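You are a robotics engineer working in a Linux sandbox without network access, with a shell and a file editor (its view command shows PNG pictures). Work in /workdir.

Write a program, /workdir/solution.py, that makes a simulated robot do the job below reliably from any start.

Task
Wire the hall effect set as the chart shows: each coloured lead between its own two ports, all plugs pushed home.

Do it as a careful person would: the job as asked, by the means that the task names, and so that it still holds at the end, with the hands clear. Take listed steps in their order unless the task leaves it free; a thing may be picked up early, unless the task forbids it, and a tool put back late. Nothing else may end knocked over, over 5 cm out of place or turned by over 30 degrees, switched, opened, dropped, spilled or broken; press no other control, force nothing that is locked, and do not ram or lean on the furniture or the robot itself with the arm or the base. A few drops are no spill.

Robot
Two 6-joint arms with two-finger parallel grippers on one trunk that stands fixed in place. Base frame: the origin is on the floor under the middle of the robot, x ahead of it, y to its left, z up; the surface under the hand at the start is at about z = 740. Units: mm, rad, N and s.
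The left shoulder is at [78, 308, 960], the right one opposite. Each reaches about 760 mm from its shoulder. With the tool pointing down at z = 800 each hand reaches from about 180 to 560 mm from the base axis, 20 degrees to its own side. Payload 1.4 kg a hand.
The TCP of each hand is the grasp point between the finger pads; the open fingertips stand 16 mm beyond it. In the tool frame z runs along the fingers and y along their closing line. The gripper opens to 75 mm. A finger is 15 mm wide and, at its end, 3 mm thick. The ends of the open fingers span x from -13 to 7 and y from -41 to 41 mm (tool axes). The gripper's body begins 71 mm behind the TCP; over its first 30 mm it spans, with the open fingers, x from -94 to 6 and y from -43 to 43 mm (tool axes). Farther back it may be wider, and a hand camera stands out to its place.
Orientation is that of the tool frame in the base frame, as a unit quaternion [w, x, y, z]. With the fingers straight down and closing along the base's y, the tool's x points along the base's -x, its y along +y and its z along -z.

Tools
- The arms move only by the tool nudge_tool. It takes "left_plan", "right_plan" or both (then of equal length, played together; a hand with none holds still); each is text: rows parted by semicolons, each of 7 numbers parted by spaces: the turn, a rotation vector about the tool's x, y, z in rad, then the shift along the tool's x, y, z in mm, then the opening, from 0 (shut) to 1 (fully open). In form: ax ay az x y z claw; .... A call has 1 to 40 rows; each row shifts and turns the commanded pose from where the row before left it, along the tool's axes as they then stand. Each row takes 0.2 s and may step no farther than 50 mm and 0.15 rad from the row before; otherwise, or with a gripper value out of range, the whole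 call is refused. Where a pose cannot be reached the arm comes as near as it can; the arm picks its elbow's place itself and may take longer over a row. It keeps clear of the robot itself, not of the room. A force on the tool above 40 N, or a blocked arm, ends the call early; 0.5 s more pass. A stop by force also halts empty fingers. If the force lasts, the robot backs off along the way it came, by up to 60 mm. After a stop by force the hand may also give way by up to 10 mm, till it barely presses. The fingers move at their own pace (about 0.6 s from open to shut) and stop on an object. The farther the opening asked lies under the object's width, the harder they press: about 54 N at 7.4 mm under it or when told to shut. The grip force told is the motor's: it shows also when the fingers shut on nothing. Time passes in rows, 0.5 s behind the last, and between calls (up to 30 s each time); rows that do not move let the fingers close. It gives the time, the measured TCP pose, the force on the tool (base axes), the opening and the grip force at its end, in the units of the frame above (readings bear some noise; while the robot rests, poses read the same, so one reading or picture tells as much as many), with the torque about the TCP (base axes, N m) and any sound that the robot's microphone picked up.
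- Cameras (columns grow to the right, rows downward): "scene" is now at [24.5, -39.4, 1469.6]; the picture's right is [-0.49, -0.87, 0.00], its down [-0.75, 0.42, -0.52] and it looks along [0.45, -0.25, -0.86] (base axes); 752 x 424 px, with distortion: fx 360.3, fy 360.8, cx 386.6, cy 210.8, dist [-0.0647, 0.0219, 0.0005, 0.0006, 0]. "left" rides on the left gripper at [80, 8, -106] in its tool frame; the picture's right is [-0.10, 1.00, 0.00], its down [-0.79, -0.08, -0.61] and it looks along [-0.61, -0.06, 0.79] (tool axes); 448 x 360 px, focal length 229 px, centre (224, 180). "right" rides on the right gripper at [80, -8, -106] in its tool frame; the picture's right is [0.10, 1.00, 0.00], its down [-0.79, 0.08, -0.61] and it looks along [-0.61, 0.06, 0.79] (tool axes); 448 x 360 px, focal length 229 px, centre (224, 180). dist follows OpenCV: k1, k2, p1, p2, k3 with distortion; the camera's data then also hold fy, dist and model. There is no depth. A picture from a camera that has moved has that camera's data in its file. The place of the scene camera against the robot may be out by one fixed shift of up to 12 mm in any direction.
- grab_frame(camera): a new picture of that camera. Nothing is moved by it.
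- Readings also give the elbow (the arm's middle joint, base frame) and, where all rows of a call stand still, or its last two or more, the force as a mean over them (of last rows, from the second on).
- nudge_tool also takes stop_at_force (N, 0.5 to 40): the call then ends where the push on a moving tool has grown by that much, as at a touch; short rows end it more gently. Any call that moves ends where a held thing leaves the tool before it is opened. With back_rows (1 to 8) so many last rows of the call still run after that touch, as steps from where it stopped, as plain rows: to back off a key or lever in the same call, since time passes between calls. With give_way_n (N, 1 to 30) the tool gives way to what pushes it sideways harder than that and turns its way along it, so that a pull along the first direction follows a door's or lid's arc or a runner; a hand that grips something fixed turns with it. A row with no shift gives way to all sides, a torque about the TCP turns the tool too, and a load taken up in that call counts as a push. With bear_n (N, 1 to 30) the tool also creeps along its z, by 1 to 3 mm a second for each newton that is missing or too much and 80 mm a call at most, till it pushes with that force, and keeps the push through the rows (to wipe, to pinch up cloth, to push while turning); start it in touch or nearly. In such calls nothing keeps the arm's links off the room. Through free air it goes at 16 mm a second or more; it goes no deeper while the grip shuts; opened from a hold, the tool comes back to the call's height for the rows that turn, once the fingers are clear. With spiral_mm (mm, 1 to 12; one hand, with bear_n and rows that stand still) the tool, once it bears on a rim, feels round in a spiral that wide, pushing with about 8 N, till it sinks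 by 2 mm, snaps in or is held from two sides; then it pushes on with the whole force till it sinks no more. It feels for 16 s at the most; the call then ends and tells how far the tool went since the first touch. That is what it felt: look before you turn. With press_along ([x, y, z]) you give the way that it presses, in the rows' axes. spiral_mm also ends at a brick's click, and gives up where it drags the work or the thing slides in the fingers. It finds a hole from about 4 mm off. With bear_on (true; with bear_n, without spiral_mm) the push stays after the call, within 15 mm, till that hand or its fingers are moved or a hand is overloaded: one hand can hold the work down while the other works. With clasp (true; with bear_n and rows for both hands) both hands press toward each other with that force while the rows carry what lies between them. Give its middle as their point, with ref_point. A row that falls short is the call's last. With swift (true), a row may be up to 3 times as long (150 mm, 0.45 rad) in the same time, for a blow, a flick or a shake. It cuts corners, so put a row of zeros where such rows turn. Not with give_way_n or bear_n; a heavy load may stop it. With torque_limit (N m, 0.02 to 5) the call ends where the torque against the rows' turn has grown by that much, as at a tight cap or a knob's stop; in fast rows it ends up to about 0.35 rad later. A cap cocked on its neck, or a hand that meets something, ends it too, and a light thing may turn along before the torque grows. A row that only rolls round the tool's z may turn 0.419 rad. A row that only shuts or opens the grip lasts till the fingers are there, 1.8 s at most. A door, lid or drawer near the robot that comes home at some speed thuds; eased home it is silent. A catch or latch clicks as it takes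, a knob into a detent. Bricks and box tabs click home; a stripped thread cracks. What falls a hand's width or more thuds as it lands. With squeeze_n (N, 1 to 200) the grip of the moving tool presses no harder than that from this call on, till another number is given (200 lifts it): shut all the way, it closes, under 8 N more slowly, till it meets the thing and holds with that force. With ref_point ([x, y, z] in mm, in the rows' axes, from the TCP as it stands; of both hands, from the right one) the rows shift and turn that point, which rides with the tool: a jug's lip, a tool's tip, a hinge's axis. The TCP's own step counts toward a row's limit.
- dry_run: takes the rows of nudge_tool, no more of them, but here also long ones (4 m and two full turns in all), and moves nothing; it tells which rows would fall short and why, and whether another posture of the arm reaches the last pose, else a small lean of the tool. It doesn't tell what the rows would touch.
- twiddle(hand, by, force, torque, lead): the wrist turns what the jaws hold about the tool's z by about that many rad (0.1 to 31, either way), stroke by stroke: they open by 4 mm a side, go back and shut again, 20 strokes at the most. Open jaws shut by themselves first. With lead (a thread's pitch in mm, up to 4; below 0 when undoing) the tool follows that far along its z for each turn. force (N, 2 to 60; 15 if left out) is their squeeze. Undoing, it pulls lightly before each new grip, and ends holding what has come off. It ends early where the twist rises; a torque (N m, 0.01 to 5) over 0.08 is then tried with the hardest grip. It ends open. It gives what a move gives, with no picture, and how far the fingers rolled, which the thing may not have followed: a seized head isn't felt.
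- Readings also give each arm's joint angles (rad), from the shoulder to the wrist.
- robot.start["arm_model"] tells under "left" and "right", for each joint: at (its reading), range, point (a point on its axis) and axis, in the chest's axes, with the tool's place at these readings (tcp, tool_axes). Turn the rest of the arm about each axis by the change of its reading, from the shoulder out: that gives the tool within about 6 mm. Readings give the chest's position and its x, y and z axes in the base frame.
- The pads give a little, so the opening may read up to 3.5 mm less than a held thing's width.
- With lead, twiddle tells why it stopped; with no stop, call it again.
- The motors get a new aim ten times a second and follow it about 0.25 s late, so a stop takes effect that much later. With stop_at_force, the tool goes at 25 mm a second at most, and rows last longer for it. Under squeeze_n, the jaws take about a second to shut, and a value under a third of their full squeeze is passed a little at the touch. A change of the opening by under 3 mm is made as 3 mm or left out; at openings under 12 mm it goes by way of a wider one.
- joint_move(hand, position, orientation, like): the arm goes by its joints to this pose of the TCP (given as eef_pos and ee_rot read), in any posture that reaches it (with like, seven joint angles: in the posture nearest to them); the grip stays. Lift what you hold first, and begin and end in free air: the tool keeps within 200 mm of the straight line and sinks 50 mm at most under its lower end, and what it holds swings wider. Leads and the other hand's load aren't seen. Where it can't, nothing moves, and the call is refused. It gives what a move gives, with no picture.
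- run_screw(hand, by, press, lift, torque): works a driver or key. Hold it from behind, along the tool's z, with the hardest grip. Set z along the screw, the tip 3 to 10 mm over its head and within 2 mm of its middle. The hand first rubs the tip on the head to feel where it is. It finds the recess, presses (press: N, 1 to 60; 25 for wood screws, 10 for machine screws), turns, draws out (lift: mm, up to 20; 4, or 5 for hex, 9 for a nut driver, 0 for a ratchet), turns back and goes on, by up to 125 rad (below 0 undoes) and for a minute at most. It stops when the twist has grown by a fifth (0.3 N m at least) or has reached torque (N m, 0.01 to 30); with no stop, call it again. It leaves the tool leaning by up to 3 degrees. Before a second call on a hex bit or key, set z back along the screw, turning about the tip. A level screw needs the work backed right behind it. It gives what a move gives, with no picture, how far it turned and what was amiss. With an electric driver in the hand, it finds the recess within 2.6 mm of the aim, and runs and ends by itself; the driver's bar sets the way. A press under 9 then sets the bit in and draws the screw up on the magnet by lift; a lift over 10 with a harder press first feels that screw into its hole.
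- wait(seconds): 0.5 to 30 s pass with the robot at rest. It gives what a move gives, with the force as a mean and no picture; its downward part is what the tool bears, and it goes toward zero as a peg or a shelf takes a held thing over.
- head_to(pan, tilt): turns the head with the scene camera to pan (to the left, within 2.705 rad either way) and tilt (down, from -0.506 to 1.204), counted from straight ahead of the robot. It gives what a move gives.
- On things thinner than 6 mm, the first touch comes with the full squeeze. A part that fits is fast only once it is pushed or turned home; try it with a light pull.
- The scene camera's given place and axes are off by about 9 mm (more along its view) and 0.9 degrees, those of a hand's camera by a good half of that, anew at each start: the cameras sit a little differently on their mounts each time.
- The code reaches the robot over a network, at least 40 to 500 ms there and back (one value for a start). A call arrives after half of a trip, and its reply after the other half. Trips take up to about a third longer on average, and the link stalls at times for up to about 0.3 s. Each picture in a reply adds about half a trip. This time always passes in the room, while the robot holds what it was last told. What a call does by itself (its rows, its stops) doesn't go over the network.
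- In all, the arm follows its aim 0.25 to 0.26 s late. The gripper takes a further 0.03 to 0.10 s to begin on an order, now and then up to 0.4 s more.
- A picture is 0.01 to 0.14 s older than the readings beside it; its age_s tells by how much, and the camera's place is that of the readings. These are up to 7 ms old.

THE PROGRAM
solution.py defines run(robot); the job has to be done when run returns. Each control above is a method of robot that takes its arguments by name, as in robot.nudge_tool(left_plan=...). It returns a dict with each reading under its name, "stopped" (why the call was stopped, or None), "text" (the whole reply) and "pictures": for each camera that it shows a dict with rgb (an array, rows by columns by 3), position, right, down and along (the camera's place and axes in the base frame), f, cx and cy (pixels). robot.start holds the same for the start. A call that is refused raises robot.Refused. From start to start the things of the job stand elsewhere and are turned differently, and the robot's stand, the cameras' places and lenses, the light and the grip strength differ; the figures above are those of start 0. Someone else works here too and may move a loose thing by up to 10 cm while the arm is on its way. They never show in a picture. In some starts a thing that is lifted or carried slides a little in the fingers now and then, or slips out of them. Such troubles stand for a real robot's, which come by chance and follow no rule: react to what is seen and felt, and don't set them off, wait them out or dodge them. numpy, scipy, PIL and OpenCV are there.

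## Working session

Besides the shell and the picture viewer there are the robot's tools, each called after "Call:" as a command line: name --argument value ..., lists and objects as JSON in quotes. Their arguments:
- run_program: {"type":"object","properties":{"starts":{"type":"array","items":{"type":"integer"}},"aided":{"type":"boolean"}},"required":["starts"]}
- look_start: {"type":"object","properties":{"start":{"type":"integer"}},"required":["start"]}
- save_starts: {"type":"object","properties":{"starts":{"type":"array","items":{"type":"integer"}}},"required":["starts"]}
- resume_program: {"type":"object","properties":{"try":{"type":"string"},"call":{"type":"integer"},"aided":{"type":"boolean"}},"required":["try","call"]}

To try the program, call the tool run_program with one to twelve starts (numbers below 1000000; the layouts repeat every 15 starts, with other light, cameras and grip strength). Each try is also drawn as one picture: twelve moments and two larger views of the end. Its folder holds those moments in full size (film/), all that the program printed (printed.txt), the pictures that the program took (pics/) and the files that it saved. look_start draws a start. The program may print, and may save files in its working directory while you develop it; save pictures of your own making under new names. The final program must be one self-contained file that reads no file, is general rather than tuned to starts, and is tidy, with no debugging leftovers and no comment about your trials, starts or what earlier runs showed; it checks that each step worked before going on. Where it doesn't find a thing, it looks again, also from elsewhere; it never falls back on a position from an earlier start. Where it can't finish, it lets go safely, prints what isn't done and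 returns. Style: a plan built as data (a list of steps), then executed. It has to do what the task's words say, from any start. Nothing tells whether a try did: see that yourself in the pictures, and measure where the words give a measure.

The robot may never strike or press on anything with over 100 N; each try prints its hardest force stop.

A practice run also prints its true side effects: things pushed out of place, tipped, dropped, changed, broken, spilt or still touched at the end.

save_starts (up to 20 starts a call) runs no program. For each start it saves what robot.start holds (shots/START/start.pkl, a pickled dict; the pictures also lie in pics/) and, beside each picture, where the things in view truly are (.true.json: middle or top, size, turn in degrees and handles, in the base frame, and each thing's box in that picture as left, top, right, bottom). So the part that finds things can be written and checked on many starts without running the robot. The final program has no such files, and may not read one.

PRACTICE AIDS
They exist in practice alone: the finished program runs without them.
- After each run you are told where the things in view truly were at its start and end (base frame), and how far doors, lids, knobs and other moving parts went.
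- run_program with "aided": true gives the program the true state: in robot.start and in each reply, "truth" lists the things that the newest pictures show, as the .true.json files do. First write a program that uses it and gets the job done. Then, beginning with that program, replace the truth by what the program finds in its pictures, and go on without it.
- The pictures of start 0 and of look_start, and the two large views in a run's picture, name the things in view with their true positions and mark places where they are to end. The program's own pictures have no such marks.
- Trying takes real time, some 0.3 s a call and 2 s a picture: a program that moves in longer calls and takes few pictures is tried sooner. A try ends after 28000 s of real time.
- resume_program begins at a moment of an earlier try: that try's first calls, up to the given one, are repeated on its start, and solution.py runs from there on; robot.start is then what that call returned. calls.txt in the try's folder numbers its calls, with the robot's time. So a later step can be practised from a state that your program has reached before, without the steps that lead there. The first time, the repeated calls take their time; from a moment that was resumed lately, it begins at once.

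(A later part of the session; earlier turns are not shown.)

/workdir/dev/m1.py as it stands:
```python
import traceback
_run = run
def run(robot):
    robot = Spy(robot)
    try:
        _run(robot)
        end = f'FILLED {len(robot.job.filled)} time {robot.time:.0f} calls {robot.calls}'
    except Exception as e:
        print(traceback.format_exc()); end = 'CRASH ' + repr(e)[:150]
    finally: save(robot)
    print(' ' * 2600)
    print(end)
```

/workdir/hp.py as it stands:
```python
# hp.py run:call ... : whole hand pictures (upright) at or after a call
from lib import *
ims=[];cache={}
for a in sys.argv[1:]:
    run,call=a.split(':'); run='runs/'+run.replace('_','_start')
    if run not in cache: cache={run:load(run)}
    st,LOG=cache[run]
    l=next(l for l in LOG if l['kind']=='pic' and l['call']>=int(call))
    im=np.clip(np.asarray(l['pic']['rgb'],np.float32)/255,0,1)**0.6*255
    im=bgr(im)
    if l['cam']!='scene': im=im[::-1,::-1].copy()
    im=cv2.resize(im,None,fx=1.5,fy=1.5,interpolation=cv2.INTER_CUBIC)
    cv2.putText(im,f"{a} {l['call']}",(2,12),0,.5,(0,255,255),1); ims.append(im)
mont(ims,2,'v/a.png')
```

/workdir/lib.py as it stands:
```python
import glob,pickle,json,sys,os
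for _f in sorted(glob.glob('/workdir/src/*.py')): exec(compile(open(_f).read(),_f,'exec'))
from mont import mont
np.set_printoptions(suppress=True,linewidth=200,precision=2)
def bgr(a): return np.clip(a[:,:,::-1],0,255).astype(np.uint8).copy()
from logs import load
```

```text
truly, at the start (base frame, mm): blue lead middle [289.0, 232.0, 743.0]; blue plug middle [400.0, 283.0, 745.0], turned -86.0 degrees; blue plug middle [406.0, 198.0, 745.0], turned -86.0 degrees; red lead middle [384.0, 87.0, 743.0]; red plug middle [494.0, 139.0, 745.0], turned -85.0 degrees; red plug middle [501.0, 54.0, 745.0], turned -85.0 degrees; white lead middle [329.0, -9.0, 743.0]; white plug middle [447.0, 21.0, 745.0], turned -96.0 degrees; white plug middle [438.0, -63.0, 745.0], turned -96.0 degrees; black lead middle [368.0, -184.0, 743.0]; black plug middle [487.0, -153.0, 745.0], turned -96.0 degrees; black plug middle [478.0, -239.0, 745.0], turned -96.0 degrees; yellow lead middle [283.0, -214.0, 743.0]; yellow plug middle [404.0, -196.0, 745.0], turned -102.0 degrees; yellow plug middle [386.0, -279.0, 745.0], turned -102.0 degrees; green lead middle [331.0, -481.0, 743.0]
truly, at the end (base frame, mm): blue lead middle [484.0, -277.0, 768.0]; blue plug middle [543.0, -178.0, 776.0], turned -90.0 degrees; blue plug middle [543.0, -355.0, 776.0], turned -90.0 degrees; red lead middle [436.0, 46.0, 758.0]; red plug middle [543.0, 135.0, 776.0], turned -90.0 degrees; red plug middle [543.0, -43.0, 776.0], turned -90.0 degrees; white lead middle [437.0, -312.0, 755.0]; white plug middle [543.0, -223.0, 776.0], turned -90.0 degrees; white plug middle [543.0, -400.0, 776.0], turned -90.0 degrees; black lead middle [447.0, -24.0, 767.0]; black plug middle [543.0, -133.0, 776.0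], turned -90.0 degrees; black plug middle [543.0, 90.0, 776.0], turned -89.0 degrees; yellow lead middle [443.0, -200.0, 758.0]; yellow plug middle [543.0, -88.0, 776.0], turned -90.0 degrees; yellow plug middle [543.0, -310.0, 776.0], turned -90.0 degrees; green lead middle [439.0, 95.0, 770.0]
                                                                                                                                                                                                                                                                                                                                                                                                                                                                                                                                                                                                                                                                                                                                                                                                                                                                                                                                                                                                                                                                                                                                                                                                                                                                                                                                                                                                                                                                                                                                                                                                                                                                                                                                                                                                                                                                                                                                                                                                                                                                                                                                                                                      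                                                                                                                                                                                                                                                                                                                                                                               
FILLED 12 time 1788 calls 919

start 51: the program ran to its end; ended at 756 s after 458 calls; force stops 1, the hardest at 40 N; side effects: none; picture: runs/025_start51/film.png
truly, at the start (base frame, mm): blue lead middle [305.0, 314.0, 741.0]; blue plug middle [425.0, 287.0, 745.0], turned -124.0 degrees; blue plug middle [379.0, 218.0, 745.0], turned -120.0 degrees; red lead middle [329.0, 182.0, 743.0]; red plug middle [451.0, 176.0, 745.0], turned -112.0 degrees; red plug middle [417.0, 98.0, 745.0], turned -113.0 degrees; white lead middle [322.0, 11.0, 743.0]; white plug middle [441.0, 38.0, 745.0], turned -97.0 degrees; white plug middle [430.0, -46.0, 745.0], turned -97.0 degrees; black lead middle [316.0, -164.0, 743.0]; black plug middle [432.0, -124.0, 745.0], turned -91.0 degrees; black plug middle [430.0, -209.0, 745.0], turned -91.0 degrees; yellow lead middle [273.0, -330.0, 743.0]; yellow plug middle [390.0, -293.0, 745.0], turned -93.0 degrees; yellow plug middle [386.0, -378.0, 745.0], turned -93.0 degrees; green lead middle [363.0, -535.0, 743.0]
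truly, at the end (base frame, mm): blue lead middle [403.0, -272.0, 766.0]; blue plug middle [493.0, -355.0, 776.0], turned -91.0 degrees; blue plug middle [493.0, -178.0, 776.0], turned -90.0 degrees; red lead middle [387.0, 43.0, 763.0]; red plug middle [493.0, -43.0, 776.0], turned 90.0 degrees; red plug middle [493.0, 135.0, 776.0], turned -90.0 degrees; white lead middle [395.0, -321.0, 759.0]; white plug middle [493.0, -400.0, 776.0], turned 90.0 degrees; white plug middle [493.0, -223.0, 776.0], turned -90.0 degrees; black lead middle [419.0, -23.0, 761.0]; black plug middle [493.0, -133.0, 776.0], turned -90.0 degrees; black plug middle [493.0, 90.0, 776.0], turned -89.0 degrees; yellow lead middle [398.0, -198.0, 760.0]; yellow plug middle [493.0, -310.0, 776.0], turned -90.0 degrees; yellow plug middle [493.0, -88.0, 776.0], turned 90.0 degrees; green lead middle [409.0, 100.0, 762.0]
                                                                                                                                                                                                                                                                                                                                                                                                                                                                                                                                                                                                                                                                                                                                                                                                                                                                                                                                                                                                                                                                                                                                                                                                                                                                                                                                                                                                                                                                                                                                                   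                                                                                                                                                                                                                                                                                                                                                                                                                                                                                                                                                                                                                                                                                                                                                                                                                                                                                                                                                                                                                   
FILLED 12 time 755 calls 458
```

```bash
cd /workdir; for r in runs/025_*; do echo "== $r"; grep -E 'gaps|press_again|MOVED|short of home\.' $r/printed.txt | cut -c1-110 | tr -s ' ' | tr '\n' '|' | cut -c1-900; echo; done
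```

```text
== runs/025_start40
 gaps #1050 GUARD ? OUT+ -0.04 OUT- 0.04| gaps #1057 SHIELD ? 1 -0.08 2 0.08| gaps #1064 3 -0.16 4 -0.28 PROBE 0.44| gaps #1071 HI -0.01 LO -0.16 FIELD 0.17| gaps #1723 GUARD ? OUT+ -0.06 OUT- 0.06| gaps #1730 SHIELD ? 1 -0.10 2 0.10| gaps #1737 3 0.07 4 -0.07 PROBE 0.75| gaps #1744 HI 0.17 LO -0.22 FIELD 0.05| gaps #2447 GUARD ? OUT+ -0.04 OUT- 0.04| gaps #2457 SHIELD ? 1 -0.05 2 0.22| gaps #2464 3 -0.04 4 -0.11 PROBE 0.60| gaps #2471 HI 0.58 LO -0.21 FIELD 0.01| gaps #3135 GUARD ? OUT+ -0.05 OUT- 0.05| gaps #3142 SHIELD ? 1 -0.28 2 0.28| gaps #3149 3 -0.06 4 -0.15 PROBE 0.63| gaps #3156 HI 0.32 LO -0.09 FIELD 0.16|

== runs/025_start41
 gaps #459 GUARD -0.07 OUT+ 0.04 OUT- 0.02| gaps #469 SHIELD 0.00 1 1.32 2 1.15|[832 #469] press_again 4|[874 #486] press_again 5| gaps #513 SHIELD -0.07 1 0.13 2 0.82| gaps #520 3 -0.09 4 -0.13 PROBE 0.22| gaps #530 HI 0.10 LO -0.13 FIELD -0.03|

== runs/025_start42
 MOVED #130 blue 4 None -> [542.0, -77.0, 776.0]| gaps #469 GUARD -0.13 OUT+ 0.03 OUT- 0.43| gaps #476 SHIELD -0.20 1 -0.02 2 0.59| gaps #483 3 -0.22 4 0.25 PROBE 0.29| gaps #496 HI ? LO -0.16 FIELD 0.16|[897 #496] press_again 9| gaps #526 HI ? LO -0.15 FIELD 0.15|

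== runs/025_start43
 gaps #507 GUARD 0.01 OUT+ 0.13 OUT- -0.14| gaps #514 SHIELD -0.17 1 0.18 2 0.24| gaps #521 3 -0.06 4 -0.09 PROBE 0.57| gaps #528 HI -0.03 LO -0.13 FIELD 0.15|

== runs/025_start44
 gaps #441 GUARD -0.18 OUT+ 0.19 OUT- -0.01| gaps #454 SHIELD -0.13 1 -0.05 2 0.42| gaps #461 3 -0.09 4 -0.09 PROBE 0.18| gaps #468 HI 0.20 LO -0.26 FIELD 0.06|

== runs/025_start45
 gaps #471 GUARD 0.01 OUT+ 0.11 OUT- -0.05| gaps #481 SHIELD -0.01 1 0.02 2 0.59| gaps #488 3 -0.16 4 -0.11 PROBE 0.27| gaps #495 HI 0.01 LO -0.22 FIELD 0.21|

== runs/025_start46
 MOVED #192 white PROBE None -> [492.0, -172.0, 776.0]| gaps #439 GUARD -0.19 OUT+ 0.28 OUT- -0.09| gaps #446 SHIELD -0.07 1 -0.15 2 0.76| gaps #456 3 -0.06 4 0.06 PROBE 2.11|[838 #456] press_again 8| MOVED #471 white PROBE 492.0 -> [493.0, -173.0, 776.0]| gaps #483 3 -0.09 4 0.09 PROBE 0.72| gaps #493 HI -0.13 LO -0.14 FIELD 0.29|

== runs/025_start47
 MOVED #151 white FIELD None -> [542.0, -300.0, 777.0]| gaps #689 GUARD 0.03 OUT+ -0.08 OUT- 0.05| gaps #702 SHIELD 0.00 1 ? 2 ?|[1140 #702] press_again 5| gaps #732 SHIELD 0.00 1 ? 2 ?| gaps #739 3 -0.19 4 -0.07 PROBE 0.25| gaps #746 HI 0.07 LO -0.25 FIELD 0.70| gaps #932 GUARD 0.24 OUT+ -0.02 OUT- -0.22| gaps #945 SHIELD 0.00 1 ? 2 ?|[1494 #945] press_again 5| gaps #975 SHIELD 0.00 1 ? 2 ?| gaps #982 3 -0.06 4 -0.10 PROBE 0.17| gaps #989 HI 0.02 LO -0.18 FIELD 0.78| gaps #1099 GUARD 0.24 OUT+ -0.00 OUT- -0.15| gaps #1112 SHIELD 0.00 1 ? 2 ?|[1762 #1112] press_again 5| gaps #1142 SHIELD 0.00 1 ? 2 ?| gaps #1149 3 -0.11 4 -0.07 PROBE 0.18| gaps #1156 HI 0.30 LO -0.15 FIELD 0.72| gaps #1260 GUARD 0.20 OUT+ 0.09 OUT- -0.28| gaps #1273 SHIELD 0.00 1 ? 2 ?|[2030 #1273] press_again 5| gaps #1303 SHIELD 0.00 1 ? 2 ?| gaps #1313 3 -0.02 4 -0.10 PROBE 0.16| gaps #1320 HI 0.23 LO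 -0.23 FIELD 1.12

== runs/025_start48
 gaps #530 GUARD -0.00 OUT+ 0.01 OUT- -0.01| gaps #537 SHIELD -0.13 1 0.02 2 0.11| gaps #547 3 0.07 4 -0.08 PROBE 0.14| gaps #560 HI ? LO -0.12 FIELD 0.12|[1107 #560] press_again 9| gaps #590 HI ? LO -0.14 FIELD 0.14|

== runs/025_start49
 gaps #647 GUARD 0.20 OUT+ -0.19 OUT- -0.00| gaps #660 SHIELD -0.00 1 0.00 2 ?|[1116 #660] press_again 5| gaps #690 SHIELD 0.05 1 -0.09 2 ?| gaps #697 3 -0.01 4 0.01 PROBE 0.89| gaps #704 HI 0.01 LO -0.16 FIELD 0.59|

== runs/025_start50
 gaps #444 GUARD -0.28 OUT+ 0.28 OUT- 1.00|[812 #444] press_again 2| gaps #468 GUARD -0.27 OUT+ 0.27 OUT- 0.86| gaps #475 SHIELD 0.04 1 0.79 2 1.59|[880 #475] press_again 5| gaps #499 SHIELD 0.00 1 1.25 2 1.94|The plug in port 2 stands 1.9 mm short of home.| gaps #509 3 -0.05 4 0.05 PROBE 1.09|[950 #509] press_again 8| gaps #533 3 -0.19 4 -0.19 PROBE 0.39| gaps #543 HI -0.07 LO -0.10 FIELD 0.08| gaps #595 GUARD -0.25 OUT+ 0.25 OUT- 0.95|[1113 #595] press_again 2| gaps #619 GUARD -0.28 OUT+ 0.28 OUT- 1.05| gaps #626 SHIELD -0.19 1 0.68 2 1.83|[1182 #626] press_again 5| gaps #650 SHIELD -0.31 1 0.31 2 1.63|The plug in port 2 stands 1.6 mm short of home.| gaps #657 3 -0.29 4 -0.18 PROBE 0.48| gaps #667 HI -0.07 LO 0.02 FIELD 0.11| gaps #712 GUARD -0.13 OUT+ 0.66 OUT- 1.12|[1352 #712] press_again 2| gaps #736 GUARD -0.30 OUT+ 0.30 OUT- 0.95| gaps #743 SHIELD -0.27 1 0.27 2 1.39|[1423 #743] p

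== runs/025_start51
 gaps #432 GUARD 0.08 OUT+ -0.05 OUT- -0.03| gaps #442 SHIELD -0.26 1 0.14 2 0.23| gaps #449 3 0.01 4 -0.17 PROBE 0.16| gaps #456 HI 0.16 LO 0.11 FIELD -0.28|
```

```bash
cd /workdir; grep -v '^ *$' runs/025_start40/printed.txt | cut -c1-170 | grep -n '' | grep -v -E '^[0-9]+:    (home|try)' | sed -n '1,95p'
```

```text
1:[56 #47] pick left blue plug at -65, 325, turned -17 tilt 0.5 back False cost 0.7
2:[71 #54] lift_out [-67.31  37.45 465.  ]
3:[83 #57] insert 7
7:[122 #81] pick right blue plug at -177, 86, turned 35 tilt 0.5 back False cost 1.0
8:[136 #88] insert 10
11:[166 #108] pick right black plug at -69, 14, turned 1 tilt 0.5 back False cost 1.0
12:[180 #115] lift_out [-82.4  173.33 465.  ]
13:[191 #118] insert 6
16:[219 #135] pick left black plug at -124, 164, turned 33 tilt 0.5 back False cost 1.4
17:[232 #142] insert 2
20:[257 #159] pick left red plug at -75, 286, turned 2 tilt 0.5 back False cost 0.9
21:[270 #166] lift_out [-73.08 322.68 465.  ]
22:[281 #169] insert 1
25:[304 #184] pick right red plug at -195, 372, turned 74 tilt 0.6 back False cost 1.3
26:[321 #191] insert 4
29:[351 #210] pick right green plug at -88, -333, turned 9 tilt 0.5 back False cost 1.0
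30:[364 #217] lift_out [-84.98 265.7  465.  ]
31:[379 #221] insert 3
34:    pull -3:13.4 STAYS 
35:green lead: the plug stands in port SHIELD short of home
36:[426 #244] reseat 3
38:    pull -7:8.2 -9:7.7 -12:-69.5 OUT 
39:[474 #263] insert 3
43:    pull -3:10.7 STAYS 
44:green lead: the plug stands in port SHIELD short of home
45:[527 #292] reseat 3
47:    pull -7:8.1 -9:7.6 -12:-72.5 OUT 
48:[575 #311] insert 3
51:    pull -3:11.7 STAYS 
52:green lead: the plug stands in port SHIELD short of home
53:[622 #335] reseat 3
55:    pull -7:8.3 -9:7.5 -12:-68.2 OUT 
56:[670 #354] insert 3
60:    pull -3:10.9 STAYS 
61:green lead: the plug stands in port SHIELD short of home
62:[724 #383] reseat 3
64:    pull -7:9.8 -9:9.4 -12:-72.5 OUT 
65:[772 #402] insert 3
68:    pull -3:10.9 STAYS 
69:green lead: the plug stands in port SHIELD short of home
70:[821 #426] reseat 3
72:    pull -7:9.4 -9:8.6 -12:-75.3 OUT 
73:[869 #445] insert 3
76:    pull -3:11.0 STAYS 
77:green lead: the plug stands in port SHIELD short of home
78:[918 #469] reseat 3
80:    pull -7:10.5 -9:-56.3 OUT 
81:[963 #487] insert 3
85:    pull -3:12.5 STAYS 
86:green lead: the plug stands in port SHIELD short of home
87:[1016 #516] reseat 3
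89:    pull -7:9.9 -9:9.2 -12:-56.7 OUT 
90:[1064 #535] insert 3
94:    pull -3:11.2 STAYS 
95:green lead: the plug stands in port SHIELD short of home
96:[1118 #564] reseat 3
98:    pull -7:14.5 -9:13.7 -12:-70.9 OUT 
99:[1166 #583] insert 3
103:    pull -3:12.2 STAYS 
104:green lead: the plug stands in port SHIELD short of home
105:[1219 #612] reseat 3
107:    pull -7:11.1 -9:10.2 -12:-74.4 OUT 
108:[1267 #631] insert 3
111:    pull -3:11.7 STAYS 
112:green lead: the plug stands in port SHIELD short of home
113:[1310 #653] reseat 3
115:    pull -7:9.3 -9:8.6 -12:-71.0 OUT 
116:[1358 #672] insert 3
120:    pull -3:10.8 STAYS 
121:green lead: the plug stands in port SHIELD short of home
122:[1411 #701] reseat 3
124:    pull -7:11.2 -9:10.7 -12:-71.3 OUT 
125:[1459 #720] insert 3
129:    pull -3:12.6 STAYS 
130:green lead: the plug stands in port SHIELD short of home
131:[1510 #749] reseat 3
133:    pull -7:9.2 -9:8.5 -12:-72.1 OUT 
134:[1558 #768] insert 3
138:    pull -3:10.6 STAYS 
139:green lead: the plug stands in port SHIELD short of home
140:[1616 #799] reseat 3
142:    pull -7:10.8 -9:-56.6 OUT 
143:[1661 #817] insert 3
146:    pull -3:12.5 STAYS 
147:green lead: the plug stands in port SHIELD short of home
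148:[1714 #845] pick right yellow plug at -163, -257, turned -33 tilt 0.5 back False cost 0.9
149:[1727 #852] lift_out [-60.07 -32.26 465.  ]
150:[1738 #855] insert 9
153:[1767 #873] pick right yellow plug at -139, -40, turned 46 tilt 0.5 back False cost 0.9
154:[1781 #880] insert 5
157:    pull -3:16.1(-3) STAYS ([490.0, -87.0, 777.0], -91.0, 88)
158:yellow lead: the plug stands in port 2 short of home
159:[1825 #902] reseat 5
161:[1860 #920] pick left white plug at -177, -55, turned -55 tilt 0.6 back False cost 1.3
162:[1875 #927] lift_out [-66.31  52.89 465.  ]
```

```bash
cd /workdir; cat sc.py; grep 'lead:' runs/025_start40/printed.txt | sed 's/-\?[0-9]\+/N/g' | sort | uniq -c
```

```text
# sc.py RUN lo hi [cols] : scene pictures (cropped to the bench) between two calls
from lib import *
st,LOG=load(sys.argv[1]); lo,hi=int(sys.argv[2]),int(sys.argv[3]); cols=int(sys.argv[4]) if len(sys.argv)>4 else 2
ims=[];bench=None;last=None
for l in LOG:
    if l['kind']=='pic' and l['cam']=='scene':
        v=View(l['pic'])
        if bench is None: bench,_=find_bench(v)
        if not lo<=l['call']<=hi: continue
        if last is not None and l['call']-last<4: last=l['call']; continue
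        last=l['call']
        p=v.project(apply(bench,grid([-340,30],[-430,430],[0,60])))
        x0,y0=np.maximum(p.min(0),0).astype(int); x1,y1=p.max(0).astype(int)
        im=cv2.resize(bgr(v.rgb[y0:y1,x0:x1]),(760,int(760*(y1-y0)/(min(x1,752)-x0))),interpolation=cv2.INTER_CUBIC)
        cv2.putText(im,str(l['call']),(2,14),0,.5,(0,255,255),1); ims.append(im)
mont(ims[:8],cols,'v/a.png'); print(len(ims))
     56 green lead: the plug stands in port SHIELD short of home
      1 white lead: the hand is held back by N mm
      2 white lead: the white plug at N, N, turned N cannot be taken as it lies
      1 yellow lead: the plug stands in port N short of home
```

```bash
cd /workdir; grep -v '^ *$' runs/025_start40/printed.txt | cut -c1-200 | sed -n '29,52p'; python3 hp.py 025_40:223 025_40:265 025_40:1053 025_40:1056; cp v/a.png v/b.png; python3 sc.py runs/025_start40 1030 1045 1
```

```text
[351 #210] pick right green plug at -88, -333, turned 9 tilt 0.5 back False cost 1.0
[364 #217] lift_out [-84.98 265.7  465.  ]
[379 #221] insert 3
    try SHIELD #223 fit 0.63 pitch -0 pin [-0.7 -0.2  0.2] sock 2 roll 0.0 touch [2.6 0.2 1. ]  3:3.0 11:5.1 13W:10.5 IN
    home 14:11.0 17:11.1 20:11.8 22:12.4 24:12.2 UNSEATED
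    pull -3:13.4 STAYS 
green lead: the plug stands in port SHIELD short of home
[426 #244] reseat 3
    home 14:8.7 17:8.3 20:9.2 22:9.2 24:8.9 UNSEATED
    pull -7:8.2 -9:7.7 -12:-69.5 OUT 
[474 #263] insert 3
    try SHIELD #266 fit 0.59 pitch -0 pin [ 0.8 -0.2  1.6] sock 2 roll 0.0 touch [-2.1 -1.7 -2.6]  3:-2.3 11:-2.1 miss
    try SHIELD #273 fit 0.60 pitch -0 pin [ 0.8 -0.2  1.6] sock 2 roll 0.0 touch [-0.4 -0.   0.4]  3:0.9 11:6.9 IN
    home 14:8.3 17:8.5 20:8.9 22:9.4 24:9.8 UNSEATED
    pull -3:10.7 STAYS 
green lead: the plug stands in port SHIELD short of home
[527 #292] reseat 3
    home 14:8.7 17:9.0 20:9.0 22:8.9 24:9.3 UNSEATED
    pull -7:8.1 -9:7.6 -12:-72.5 OUT 
[575 #311] insert 3
    try SHIELD #314 fit 0.59 pitch -0 pin [ 1.4 -0.2  2.8] sock 2 roll 0.0 touch [-0.7  0.4 -0.3]  3:1.2 11:3.5 13W:8.9 IN
    home 14:9.3 17:9.1 20:9.6 22:10.5 24:10.1 UNSEATED
    pull -3:11.7 STAYS 
green lead: the plug stands in port SHIELD short of homeTraceback (most recent call last):
  File "/workdir/sc.py", line 16, in <module>
    mont(ims[:8],cols,'v/a.png'); print(len(ims))
    ~~~~^^^^^^^^^^^^^^^^^^^^^^^^
  File "/workdir/mont.py", line 3, in mont
    h=max(i.shape[0] for i in ims);w=max(i.shape[1] for i in ims)
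ValueError: max() iterable argument is empty
```

View /workdir/v/b.png

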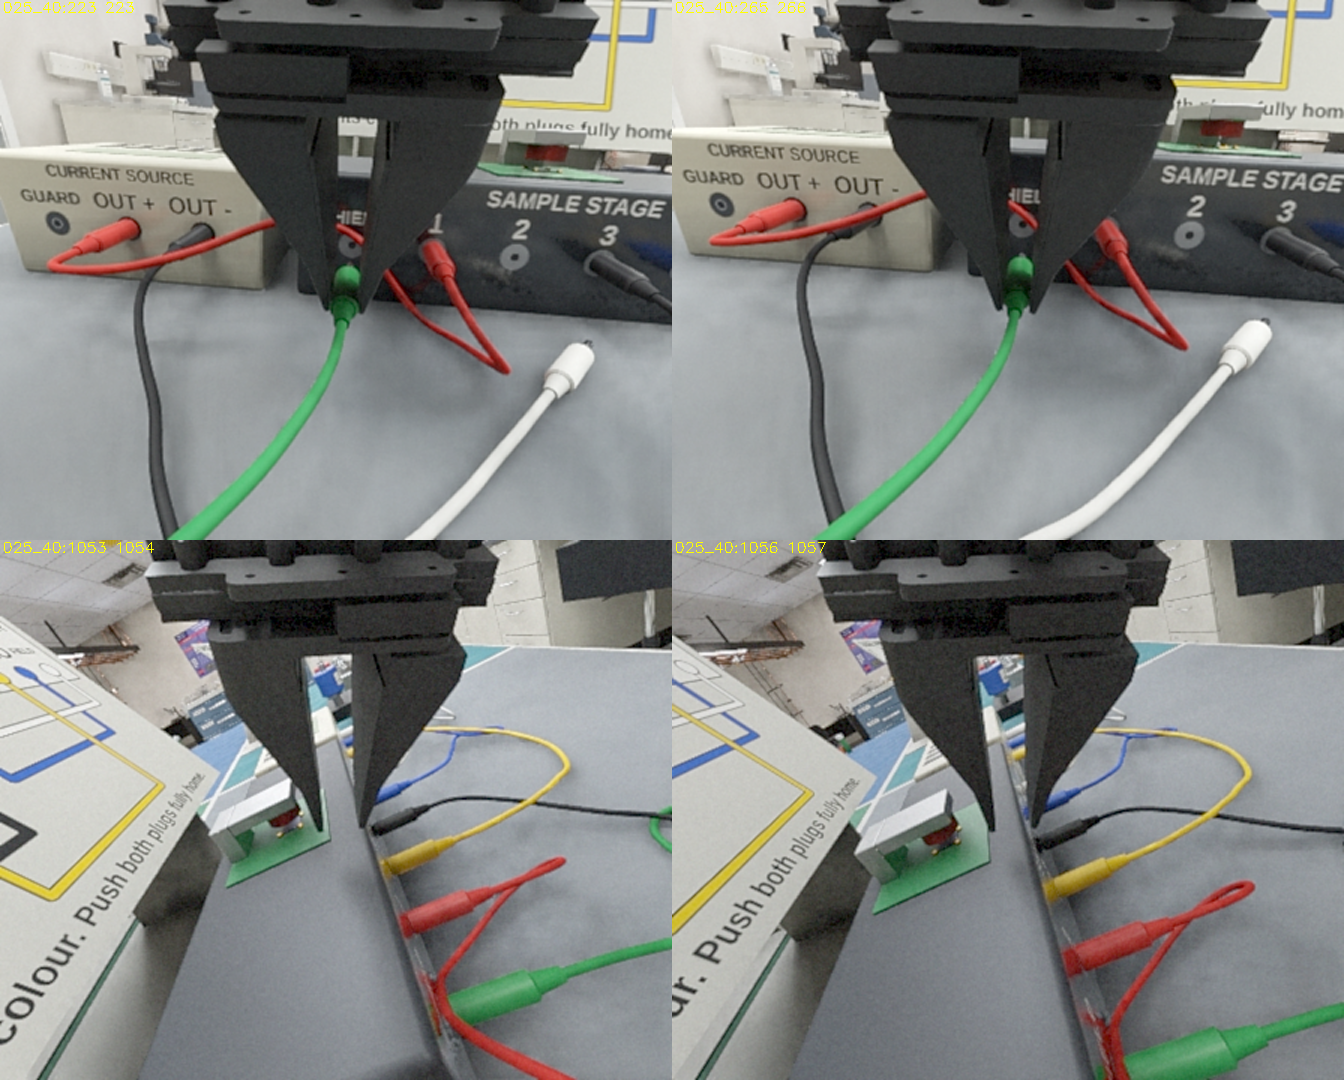

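```bash
cd /workdir; grep -v '^ *$' runs/025_start47/printed.txt | cut -c1-190 | sed -n '1,112p' | grep -v -E '^    home.*!'; python3 hp.py 025_47:692 025_47:696 025_47:699 025_47:702
```

```text
[51 #46] pick right white plug at -80, 26, turned 6 tilt 0.5 back False cost 1.0
[65 #53] insert 8
    try PROBE #56 fit 0.56 pitch -0 pin [-0.1 -0.1 -0.5] sock 5 roll 0.0 touch [-0.7 -1.5 -2.2] ([526.0, -124.0, 773.0], -91.0, 90) 3:-0.8(-16) 11:-1.1(-16) miss
    try PROBE #63 fit 0.55 pitch -0 pin [ 0.5  0.1 -0.8] sock 5 roll 0.0 touch [-0.5  2.6 -0.4] ([526.0, -119.0, 775.0], -90.0, 90) 3:2.5(-13) 11:8.1(-7) IN
[111 #82] pick right white plug at -78, 110, turned 30 tilt 0.5 back False cost 0.8
white lead: the white plug at -78, 110, turned 30 is not there
[123 #88] pick right white cord at -136, 72, turned 37 tilt 0.25 back False cost 7.1 lead 70 plug [-86. 110.]
    held risk 0.7 width 2.1
[138 #95] draw_out right white cord at -201, -180, turned 0 tilt 0.25 back False cost 7.1 lead 70 plug [-138. -180.]
[150 #103] pick right white plug at -92, -170, turned -101 tilt 0.5 back True cost 2.8
[163 #110] set_down right white plug at -138, -60, turned -57 tilt 0.5 back True cost 2.8
[178 #119] pick right white plug at -129, -67, turned -73 tilt 0.3 back False cost 2.8
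[191 #126] insert 11
    try FIELD #129 fit 0.51 pitch 2 pin [ 0.1 -0.4  1.1] sock 1 roll 0.0 touch [0.  0.2 0.1] ([528.0, -301.0, 776.0], 73.0, 88) 3:-0.5(-15) 11:-0.7(-15) miss
    try FIELD #136 fit 0.50 pitch -0 pin [ 0.3 -0.6  0.5] sock 1 roll 0.0 touch [-0.6 -0.  -3.5] ([527.0, -300.0, 772.0], 89.0, 90) 3:-1.1(-16) 11:-1.9(-16) miss
    try FIELD #143 fit 0.51 pitch 2 pin [-0.5 -0.7  1.7] sock 1 roll 0.0 touch [-0.2 -0.6  1.9] ([528.0, -301.0, 777.0], 73.0, 87) 3:1.3(-13) 11:6.4(-7) IN
    MOVED #151 white FIELD None -> [542.0, -300.0, 777.0]
[233 #157] pick right black plug at -12, -507, turned 7 tilt 0.5 back False cost 1.0
black lead: the black plug at -12, -507, turned 7 is not there
[242 #163] pick right black plug at -108, -508, turned -179 tilt 0.5 back True cost 3.1
black lead: the black plug at -108, -508, turned -179 is not there
[250 #169] pick right black plug at -68, -3, turned 5 tilt 0.5 back False cost 1.0
[264 #176] lift_out [-123.11  144.43  465.  ]
[275 #179] insert 6
    try 3 #181 fit 0.52 pitch -0 pin [ 1.  -0.1  0.3] sock 4 roll 0.0 touch [1.7 0.5 1. ] ([530.0, -32.0, 776.0], -90.0, 90) 3:2.6(-11) 11:8.1(-5) IN
[297 #194] pick left black plug at -111, 61, turned -11 tilt 0.5 back False cost 0.9
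[310 #201] insert 2
    try OUT- #204 fit 0.48 pitch -1 pin [ 0.2  0.1 -2. ] sock 5 roll 0.0 touch [-0.3 -0.4 -4.5] ([527.0, 189.0, 771.0], 89.0, 92) 3:-1.1(-16) 11:-1.8(-16) miss
    try OUT- #211 fit 0.47 pitch -1 pin [ 0.2  0.1 -1.7] sock 5 roll 0.0 touch [ 0.8  0.6 -0.3] ([529.0, 189.0, 776.0], 90.0, 91) 3:2.3(-12) 11:6.9(-7) IN
[342 #225] pick right red plug at -186, 36, turned 78 tilt 0.3 back False cost 5.4
[355 #232] lift_out [-88.52   3.89 465.  ]
[367 #235] insert 4
    try 1 #237 fit 0.58 pitch -0 pin [-0.2  0.4  0.8] sock 3 roll 0.55 touch [0.3 1.1 1.6] ([529.0, 58.0, 776.0], -91.0, 90) 3:1.6(-12) 11:8.1(-6) IN
    246 stopped in row 7 (right hand): the force on the tool passed its limit at 40 N (the readings are from
    248 stopped in row 8 (right hand): the force on the tool passed its limit at 40 N (the readings are from
    250 stopped in row 8 (right hand): the force on the tool passed its limit at 40 N (the readings are from
    home 14:9.0(-5) 17:9.2(-4) 20:9.6(-4) 22:9.5(-4) 24:10.3(-3) UNSEATED
    pull -3:10.7(-4) STAYS ([539.0, 57.0, 776.0], -90.0, 90)
red lead: the plug stands in port 1 short of home
[401 #256] reseat 4
    260 stopped in row 1 (right hand): the force on the tool passed its limit at 40 N (the readings are from
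red lead: no plug stands in port 1
[422 #269] pick left red cord at -170, -89, turned -62 tilt 0.25 back False cost 6.8 lead 80 plug [-137. -153.]
    held risk 0.6 width 1.5
[437 #276] draw_out left red cord at -210, -15, turned 0 tilt 0.25 back False cost 6.8 lead 80 plug [-138.  -15.]
[451 #283] pick left red plug at -129, -51, turned -24 tilt 0.5 back False cost 0.9
[464 #290] insert 4
    look #293 fit 0.49 pitch 15 pin [ 0.7 -0.4 14.7] sock 2 ([492.0, 59.0, 781.0], -95.0, 87) 9.7
[467 #293] set_down left red plug at -154, 30, turned 0 tilt 0.5 back False cost 1.1
red lead: the plug did not go into port 1 as it was held
[483 #304] pick left red plug at -152, 29, turned 0 tilt 0.5 back False cost 1.1
[495 #311] insert 4
    try 1 #314 fit 0.48 pitch -1 pin [-0.6 -1.9 -1.5] sock 2 roll 0.0 touch [ 1.3 -3.5  8.7] ([527.0, 54.0, 785.0], -78.0, 92) 3:0.6(-16) 11:0.5(-16) miss
    try 1 #321 fit 0.44 pitch -0 pin [-0.3 -1.1 -0.7] sock 3 roll 0.0 touch [ 1.5 -3.3  7.5] ([527.0, 54.0, 785.0], -80.0, 92) 3:0.7(-16) 11:1.0(-16) miss
red lead: the hand is held back by 15 mm
[519 #329] set_down left red plug at -153, 28, turned -2 tilt 0.5 back False cost 1.4
[529 #336] pick left red plug at -163, 36, turned -7 tilt 0.5 back False cost 6.0
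[541 #343] lift_out [-83.2  250.32 465.  ]
red lead: the hand is held back by 71 mm
[549 #345] set_down left red plug at -164, 35, turned -6 tilt 0.5 back False cost 6.3
[565 #356] pick left red cord at -213, 81, turned -76 tilt 0.25 back False cost 7.2 lead 80 plug [-196.   11.]
    held risk 0.6 width 1.0
[578 #363] draw_out left red cord at -211, -60, turned 0 tilt 0.25 back False cost 7.2 lead 80 plug [-139.  -60.]
[593 #370] pick left red plug at -153, -14, turned 34 tilt 0.5 back False cost 1.4
[605 #377] insert 4
    try 1 #380 fit 0.44 pitch -0 pin [-0.8 -2.3 -0.2] sock 2 roll 0.0 touch [-2.  -5.2  7.3] ([524.0, 53.0, 784.0], 71.0, 97) 3:0.4(-16) 11:0.2(-16) miss
red lead: the hand is held back by 14 mm
[618 #386] set_down left red plug at -154, -15, turned 34 tilt 0.5 back False cost 2.2
[632 #396] pick right red plug at -157, -14, turned 27 tilt 0.5 back False cost 5.8
[645 #403] lift_out [-86.43 -90.85 465.  ]
red lead: the hand is held back by 70 mm
[652 #405] set_down right red plug at -160, -16, turned 30 tilt 0.5 back False cost 5.9
[662 #411] pick left red cord at -207, 4, turned -57 tilt 0.25 back False cost 6.8 lead 70 plug [-172.  -48.]
    held risk 0.6 width 0.7
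[675 #418] draw_out left red cord at -202, 255, turned 0 tilt 0.25 back False cost 6.8 lead 70 plug [-139.  255.]
[688 #425] pick left red plug at -143, 232, turned -62 tilt 0.5 back False cost 1.2
[701 #432] insert 1
    try OUT+ #435 fit 0.42 pitch -3 pin [-0.1 -0.8 -1.8] sock 2 roll 0.0 touch [ 2.6 -0.7 -0.3] ([530.0, 234.0, 775.0], 116.0, 93) 3:3.3(-12) 11:7.1(-7) IN
    home 14:8.8(-6) 17:9.1(-5) 20:9.2(-5) 22:9.6(-5) 24:12.2(-2) UNSEATED
    pull -3:13.2(-3) STAYS ([540.0, 235.0, 776.0], 88.0, 90)
red lead: the plug stands in port OUT+ short of home
[739 #454] reseat 1
[779 #480] pick left red cord at -130, 185, turned -146 tilt 0.25 back True cost 14.0 lead 235 plug [-226.  119.]
red lead: the fingers closed to 0.0 mm on the red cord at -133, 189, turned -146
[803 #500] pick left red cord at -49, 89, turned -51 tilt 0.25 back False cost 10.0 lead 70 plug [-9. 40.]
red lead: the red cord at -49, 89, turned -51 is not there
[814 #507] pick right yellow plug at -155, -217, turned -18 tilt 0.5 back False cost 1.0
[826 #514] lift_out [-89.2    3.93 465.  ]
[837 #517] insert 9
    try HI #519 fit 0.53 pitch -0 pin [ 0.2 -0.1  0.4] sock 2 roll 0.0 touch [1.6 0.7 1.7] ([529.0, -210.0, 776.0], -90.0, 89) 3:3.0(-12) 11:7.7(-6) IN
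[859 #532] pick right yellow plug at -108, -3, turned 31 tilt 0.6 back False cost 1.3
[872 #539] insert 5
    try 2 #542 fit 0.55 pitch 4 pin [-0.6  0.1  3. ] sock 1 roll 0.2 touch [ 1.4 -0.6  2.2] ([527.0, 11.0, 778.0], -90.0, 90) 3:1.5(-16) 11:1.4(-16) miss
    try 2 #549 fit 0.57 pitch 5 pin [-0.7  0.1  3.3] sock 2 roll 0.2 touch [ 2.7 -0.5 -0.1] ([528.0, 12.0, 776.0], -90.0, 89) 3:3.7(-14) 11:6.5(-11) IN
[916 #567] pick right green plug at -160, -367, turned -31 tilt 0.5 back False cost 0.9
[927 #574] lift_out [-105.59   35.69  465.  ]
[940 #577] insert 3
    try SHIELD #579 fit 0.61 pitch 0 pin [0.1 0.2 0.5] sock 1 roll 0.55 touch [-1.5  0.9 -3. ]  3:-2.0 11:-0.9 13W:-3.0 miss
    try SHIELD #588 fit 0.61 pitch 0 pin [0.2 0.2 0.6] sock 1 roll 0.55 touch [ 1.3 -0.3  1.6]  3:2.5 11:8.4 IN
[976 #601] pick left green plug at -204, -6, turned -63 tilt 0.5 back False cost 0.8
[989 #608] insert 0
    try GUARD #611 fit 0.52 pitch -0 pin [-0.4 -0.8 -1. ] sock 0 roll 0.0 touch [ 1. -0. -0.]  3:0.9 11:7.6 IN
[1012 #625] pick left blue plug at -188, 289, turned 13 tilt 0.5 back False cost 0.9
```

View /workdir/v/a.png

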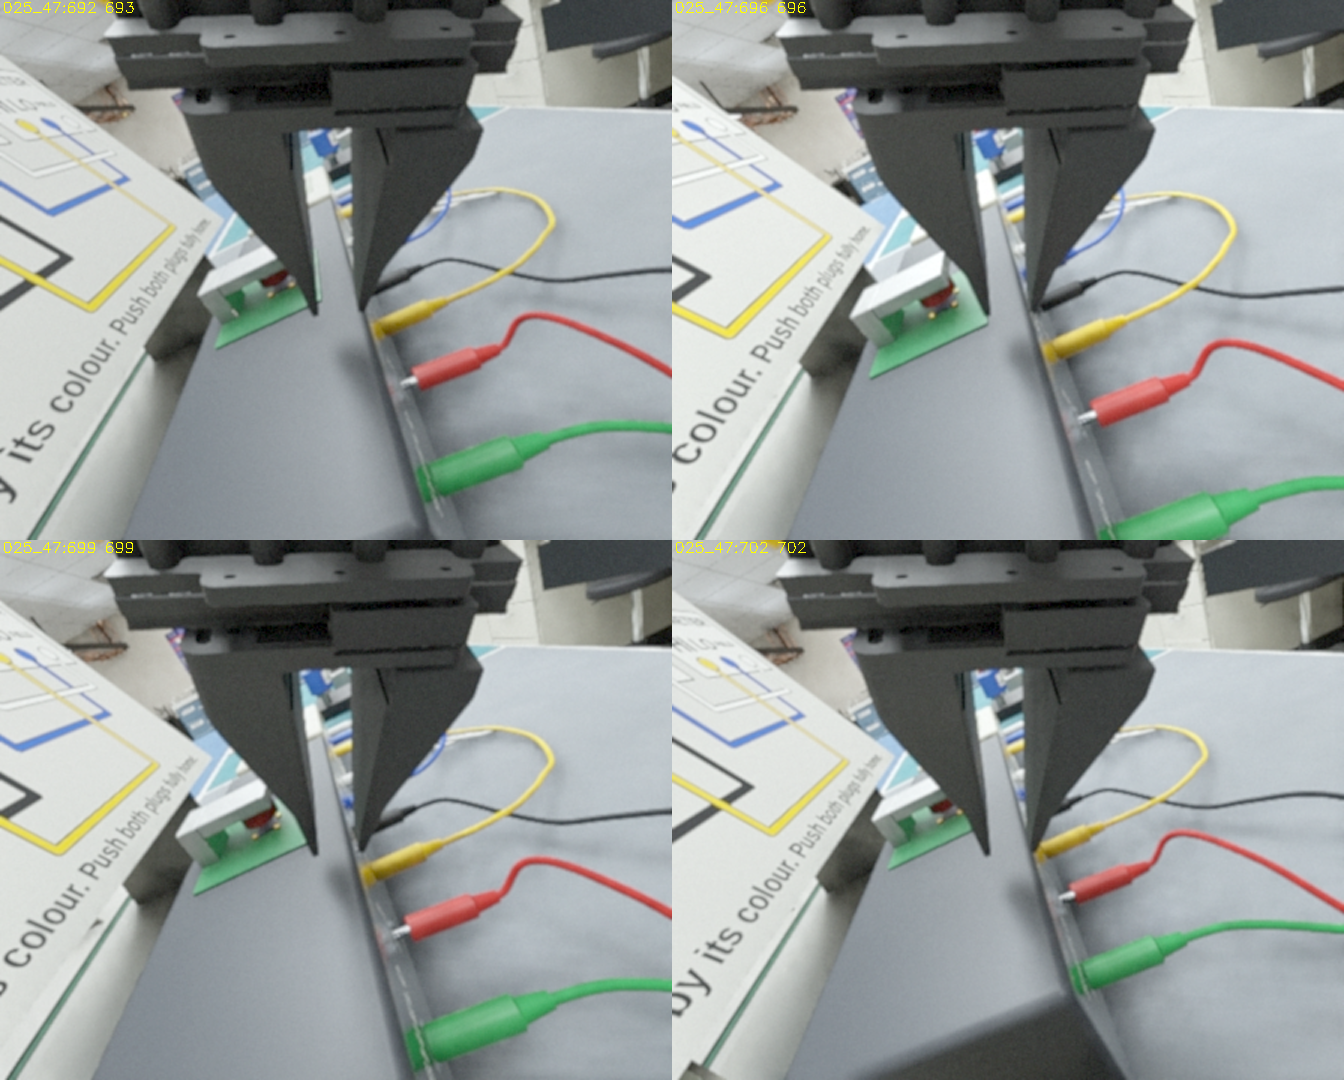

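```bash
cd /workdir && wc -l src/*.py dev/harness.py dev/m1.py
```

```text
   95 src/a_geometry.py
   92 src/b_view.py
  152 src/c_bench.py
  375 src/d_plugs.py
  337 src/e_arm.py
  142 src/f_plan.py
  524 src/g_job.py
   25 src/h_run.py
  122 dev/harness.py
   12 dev/m1.py
 1876 total
```

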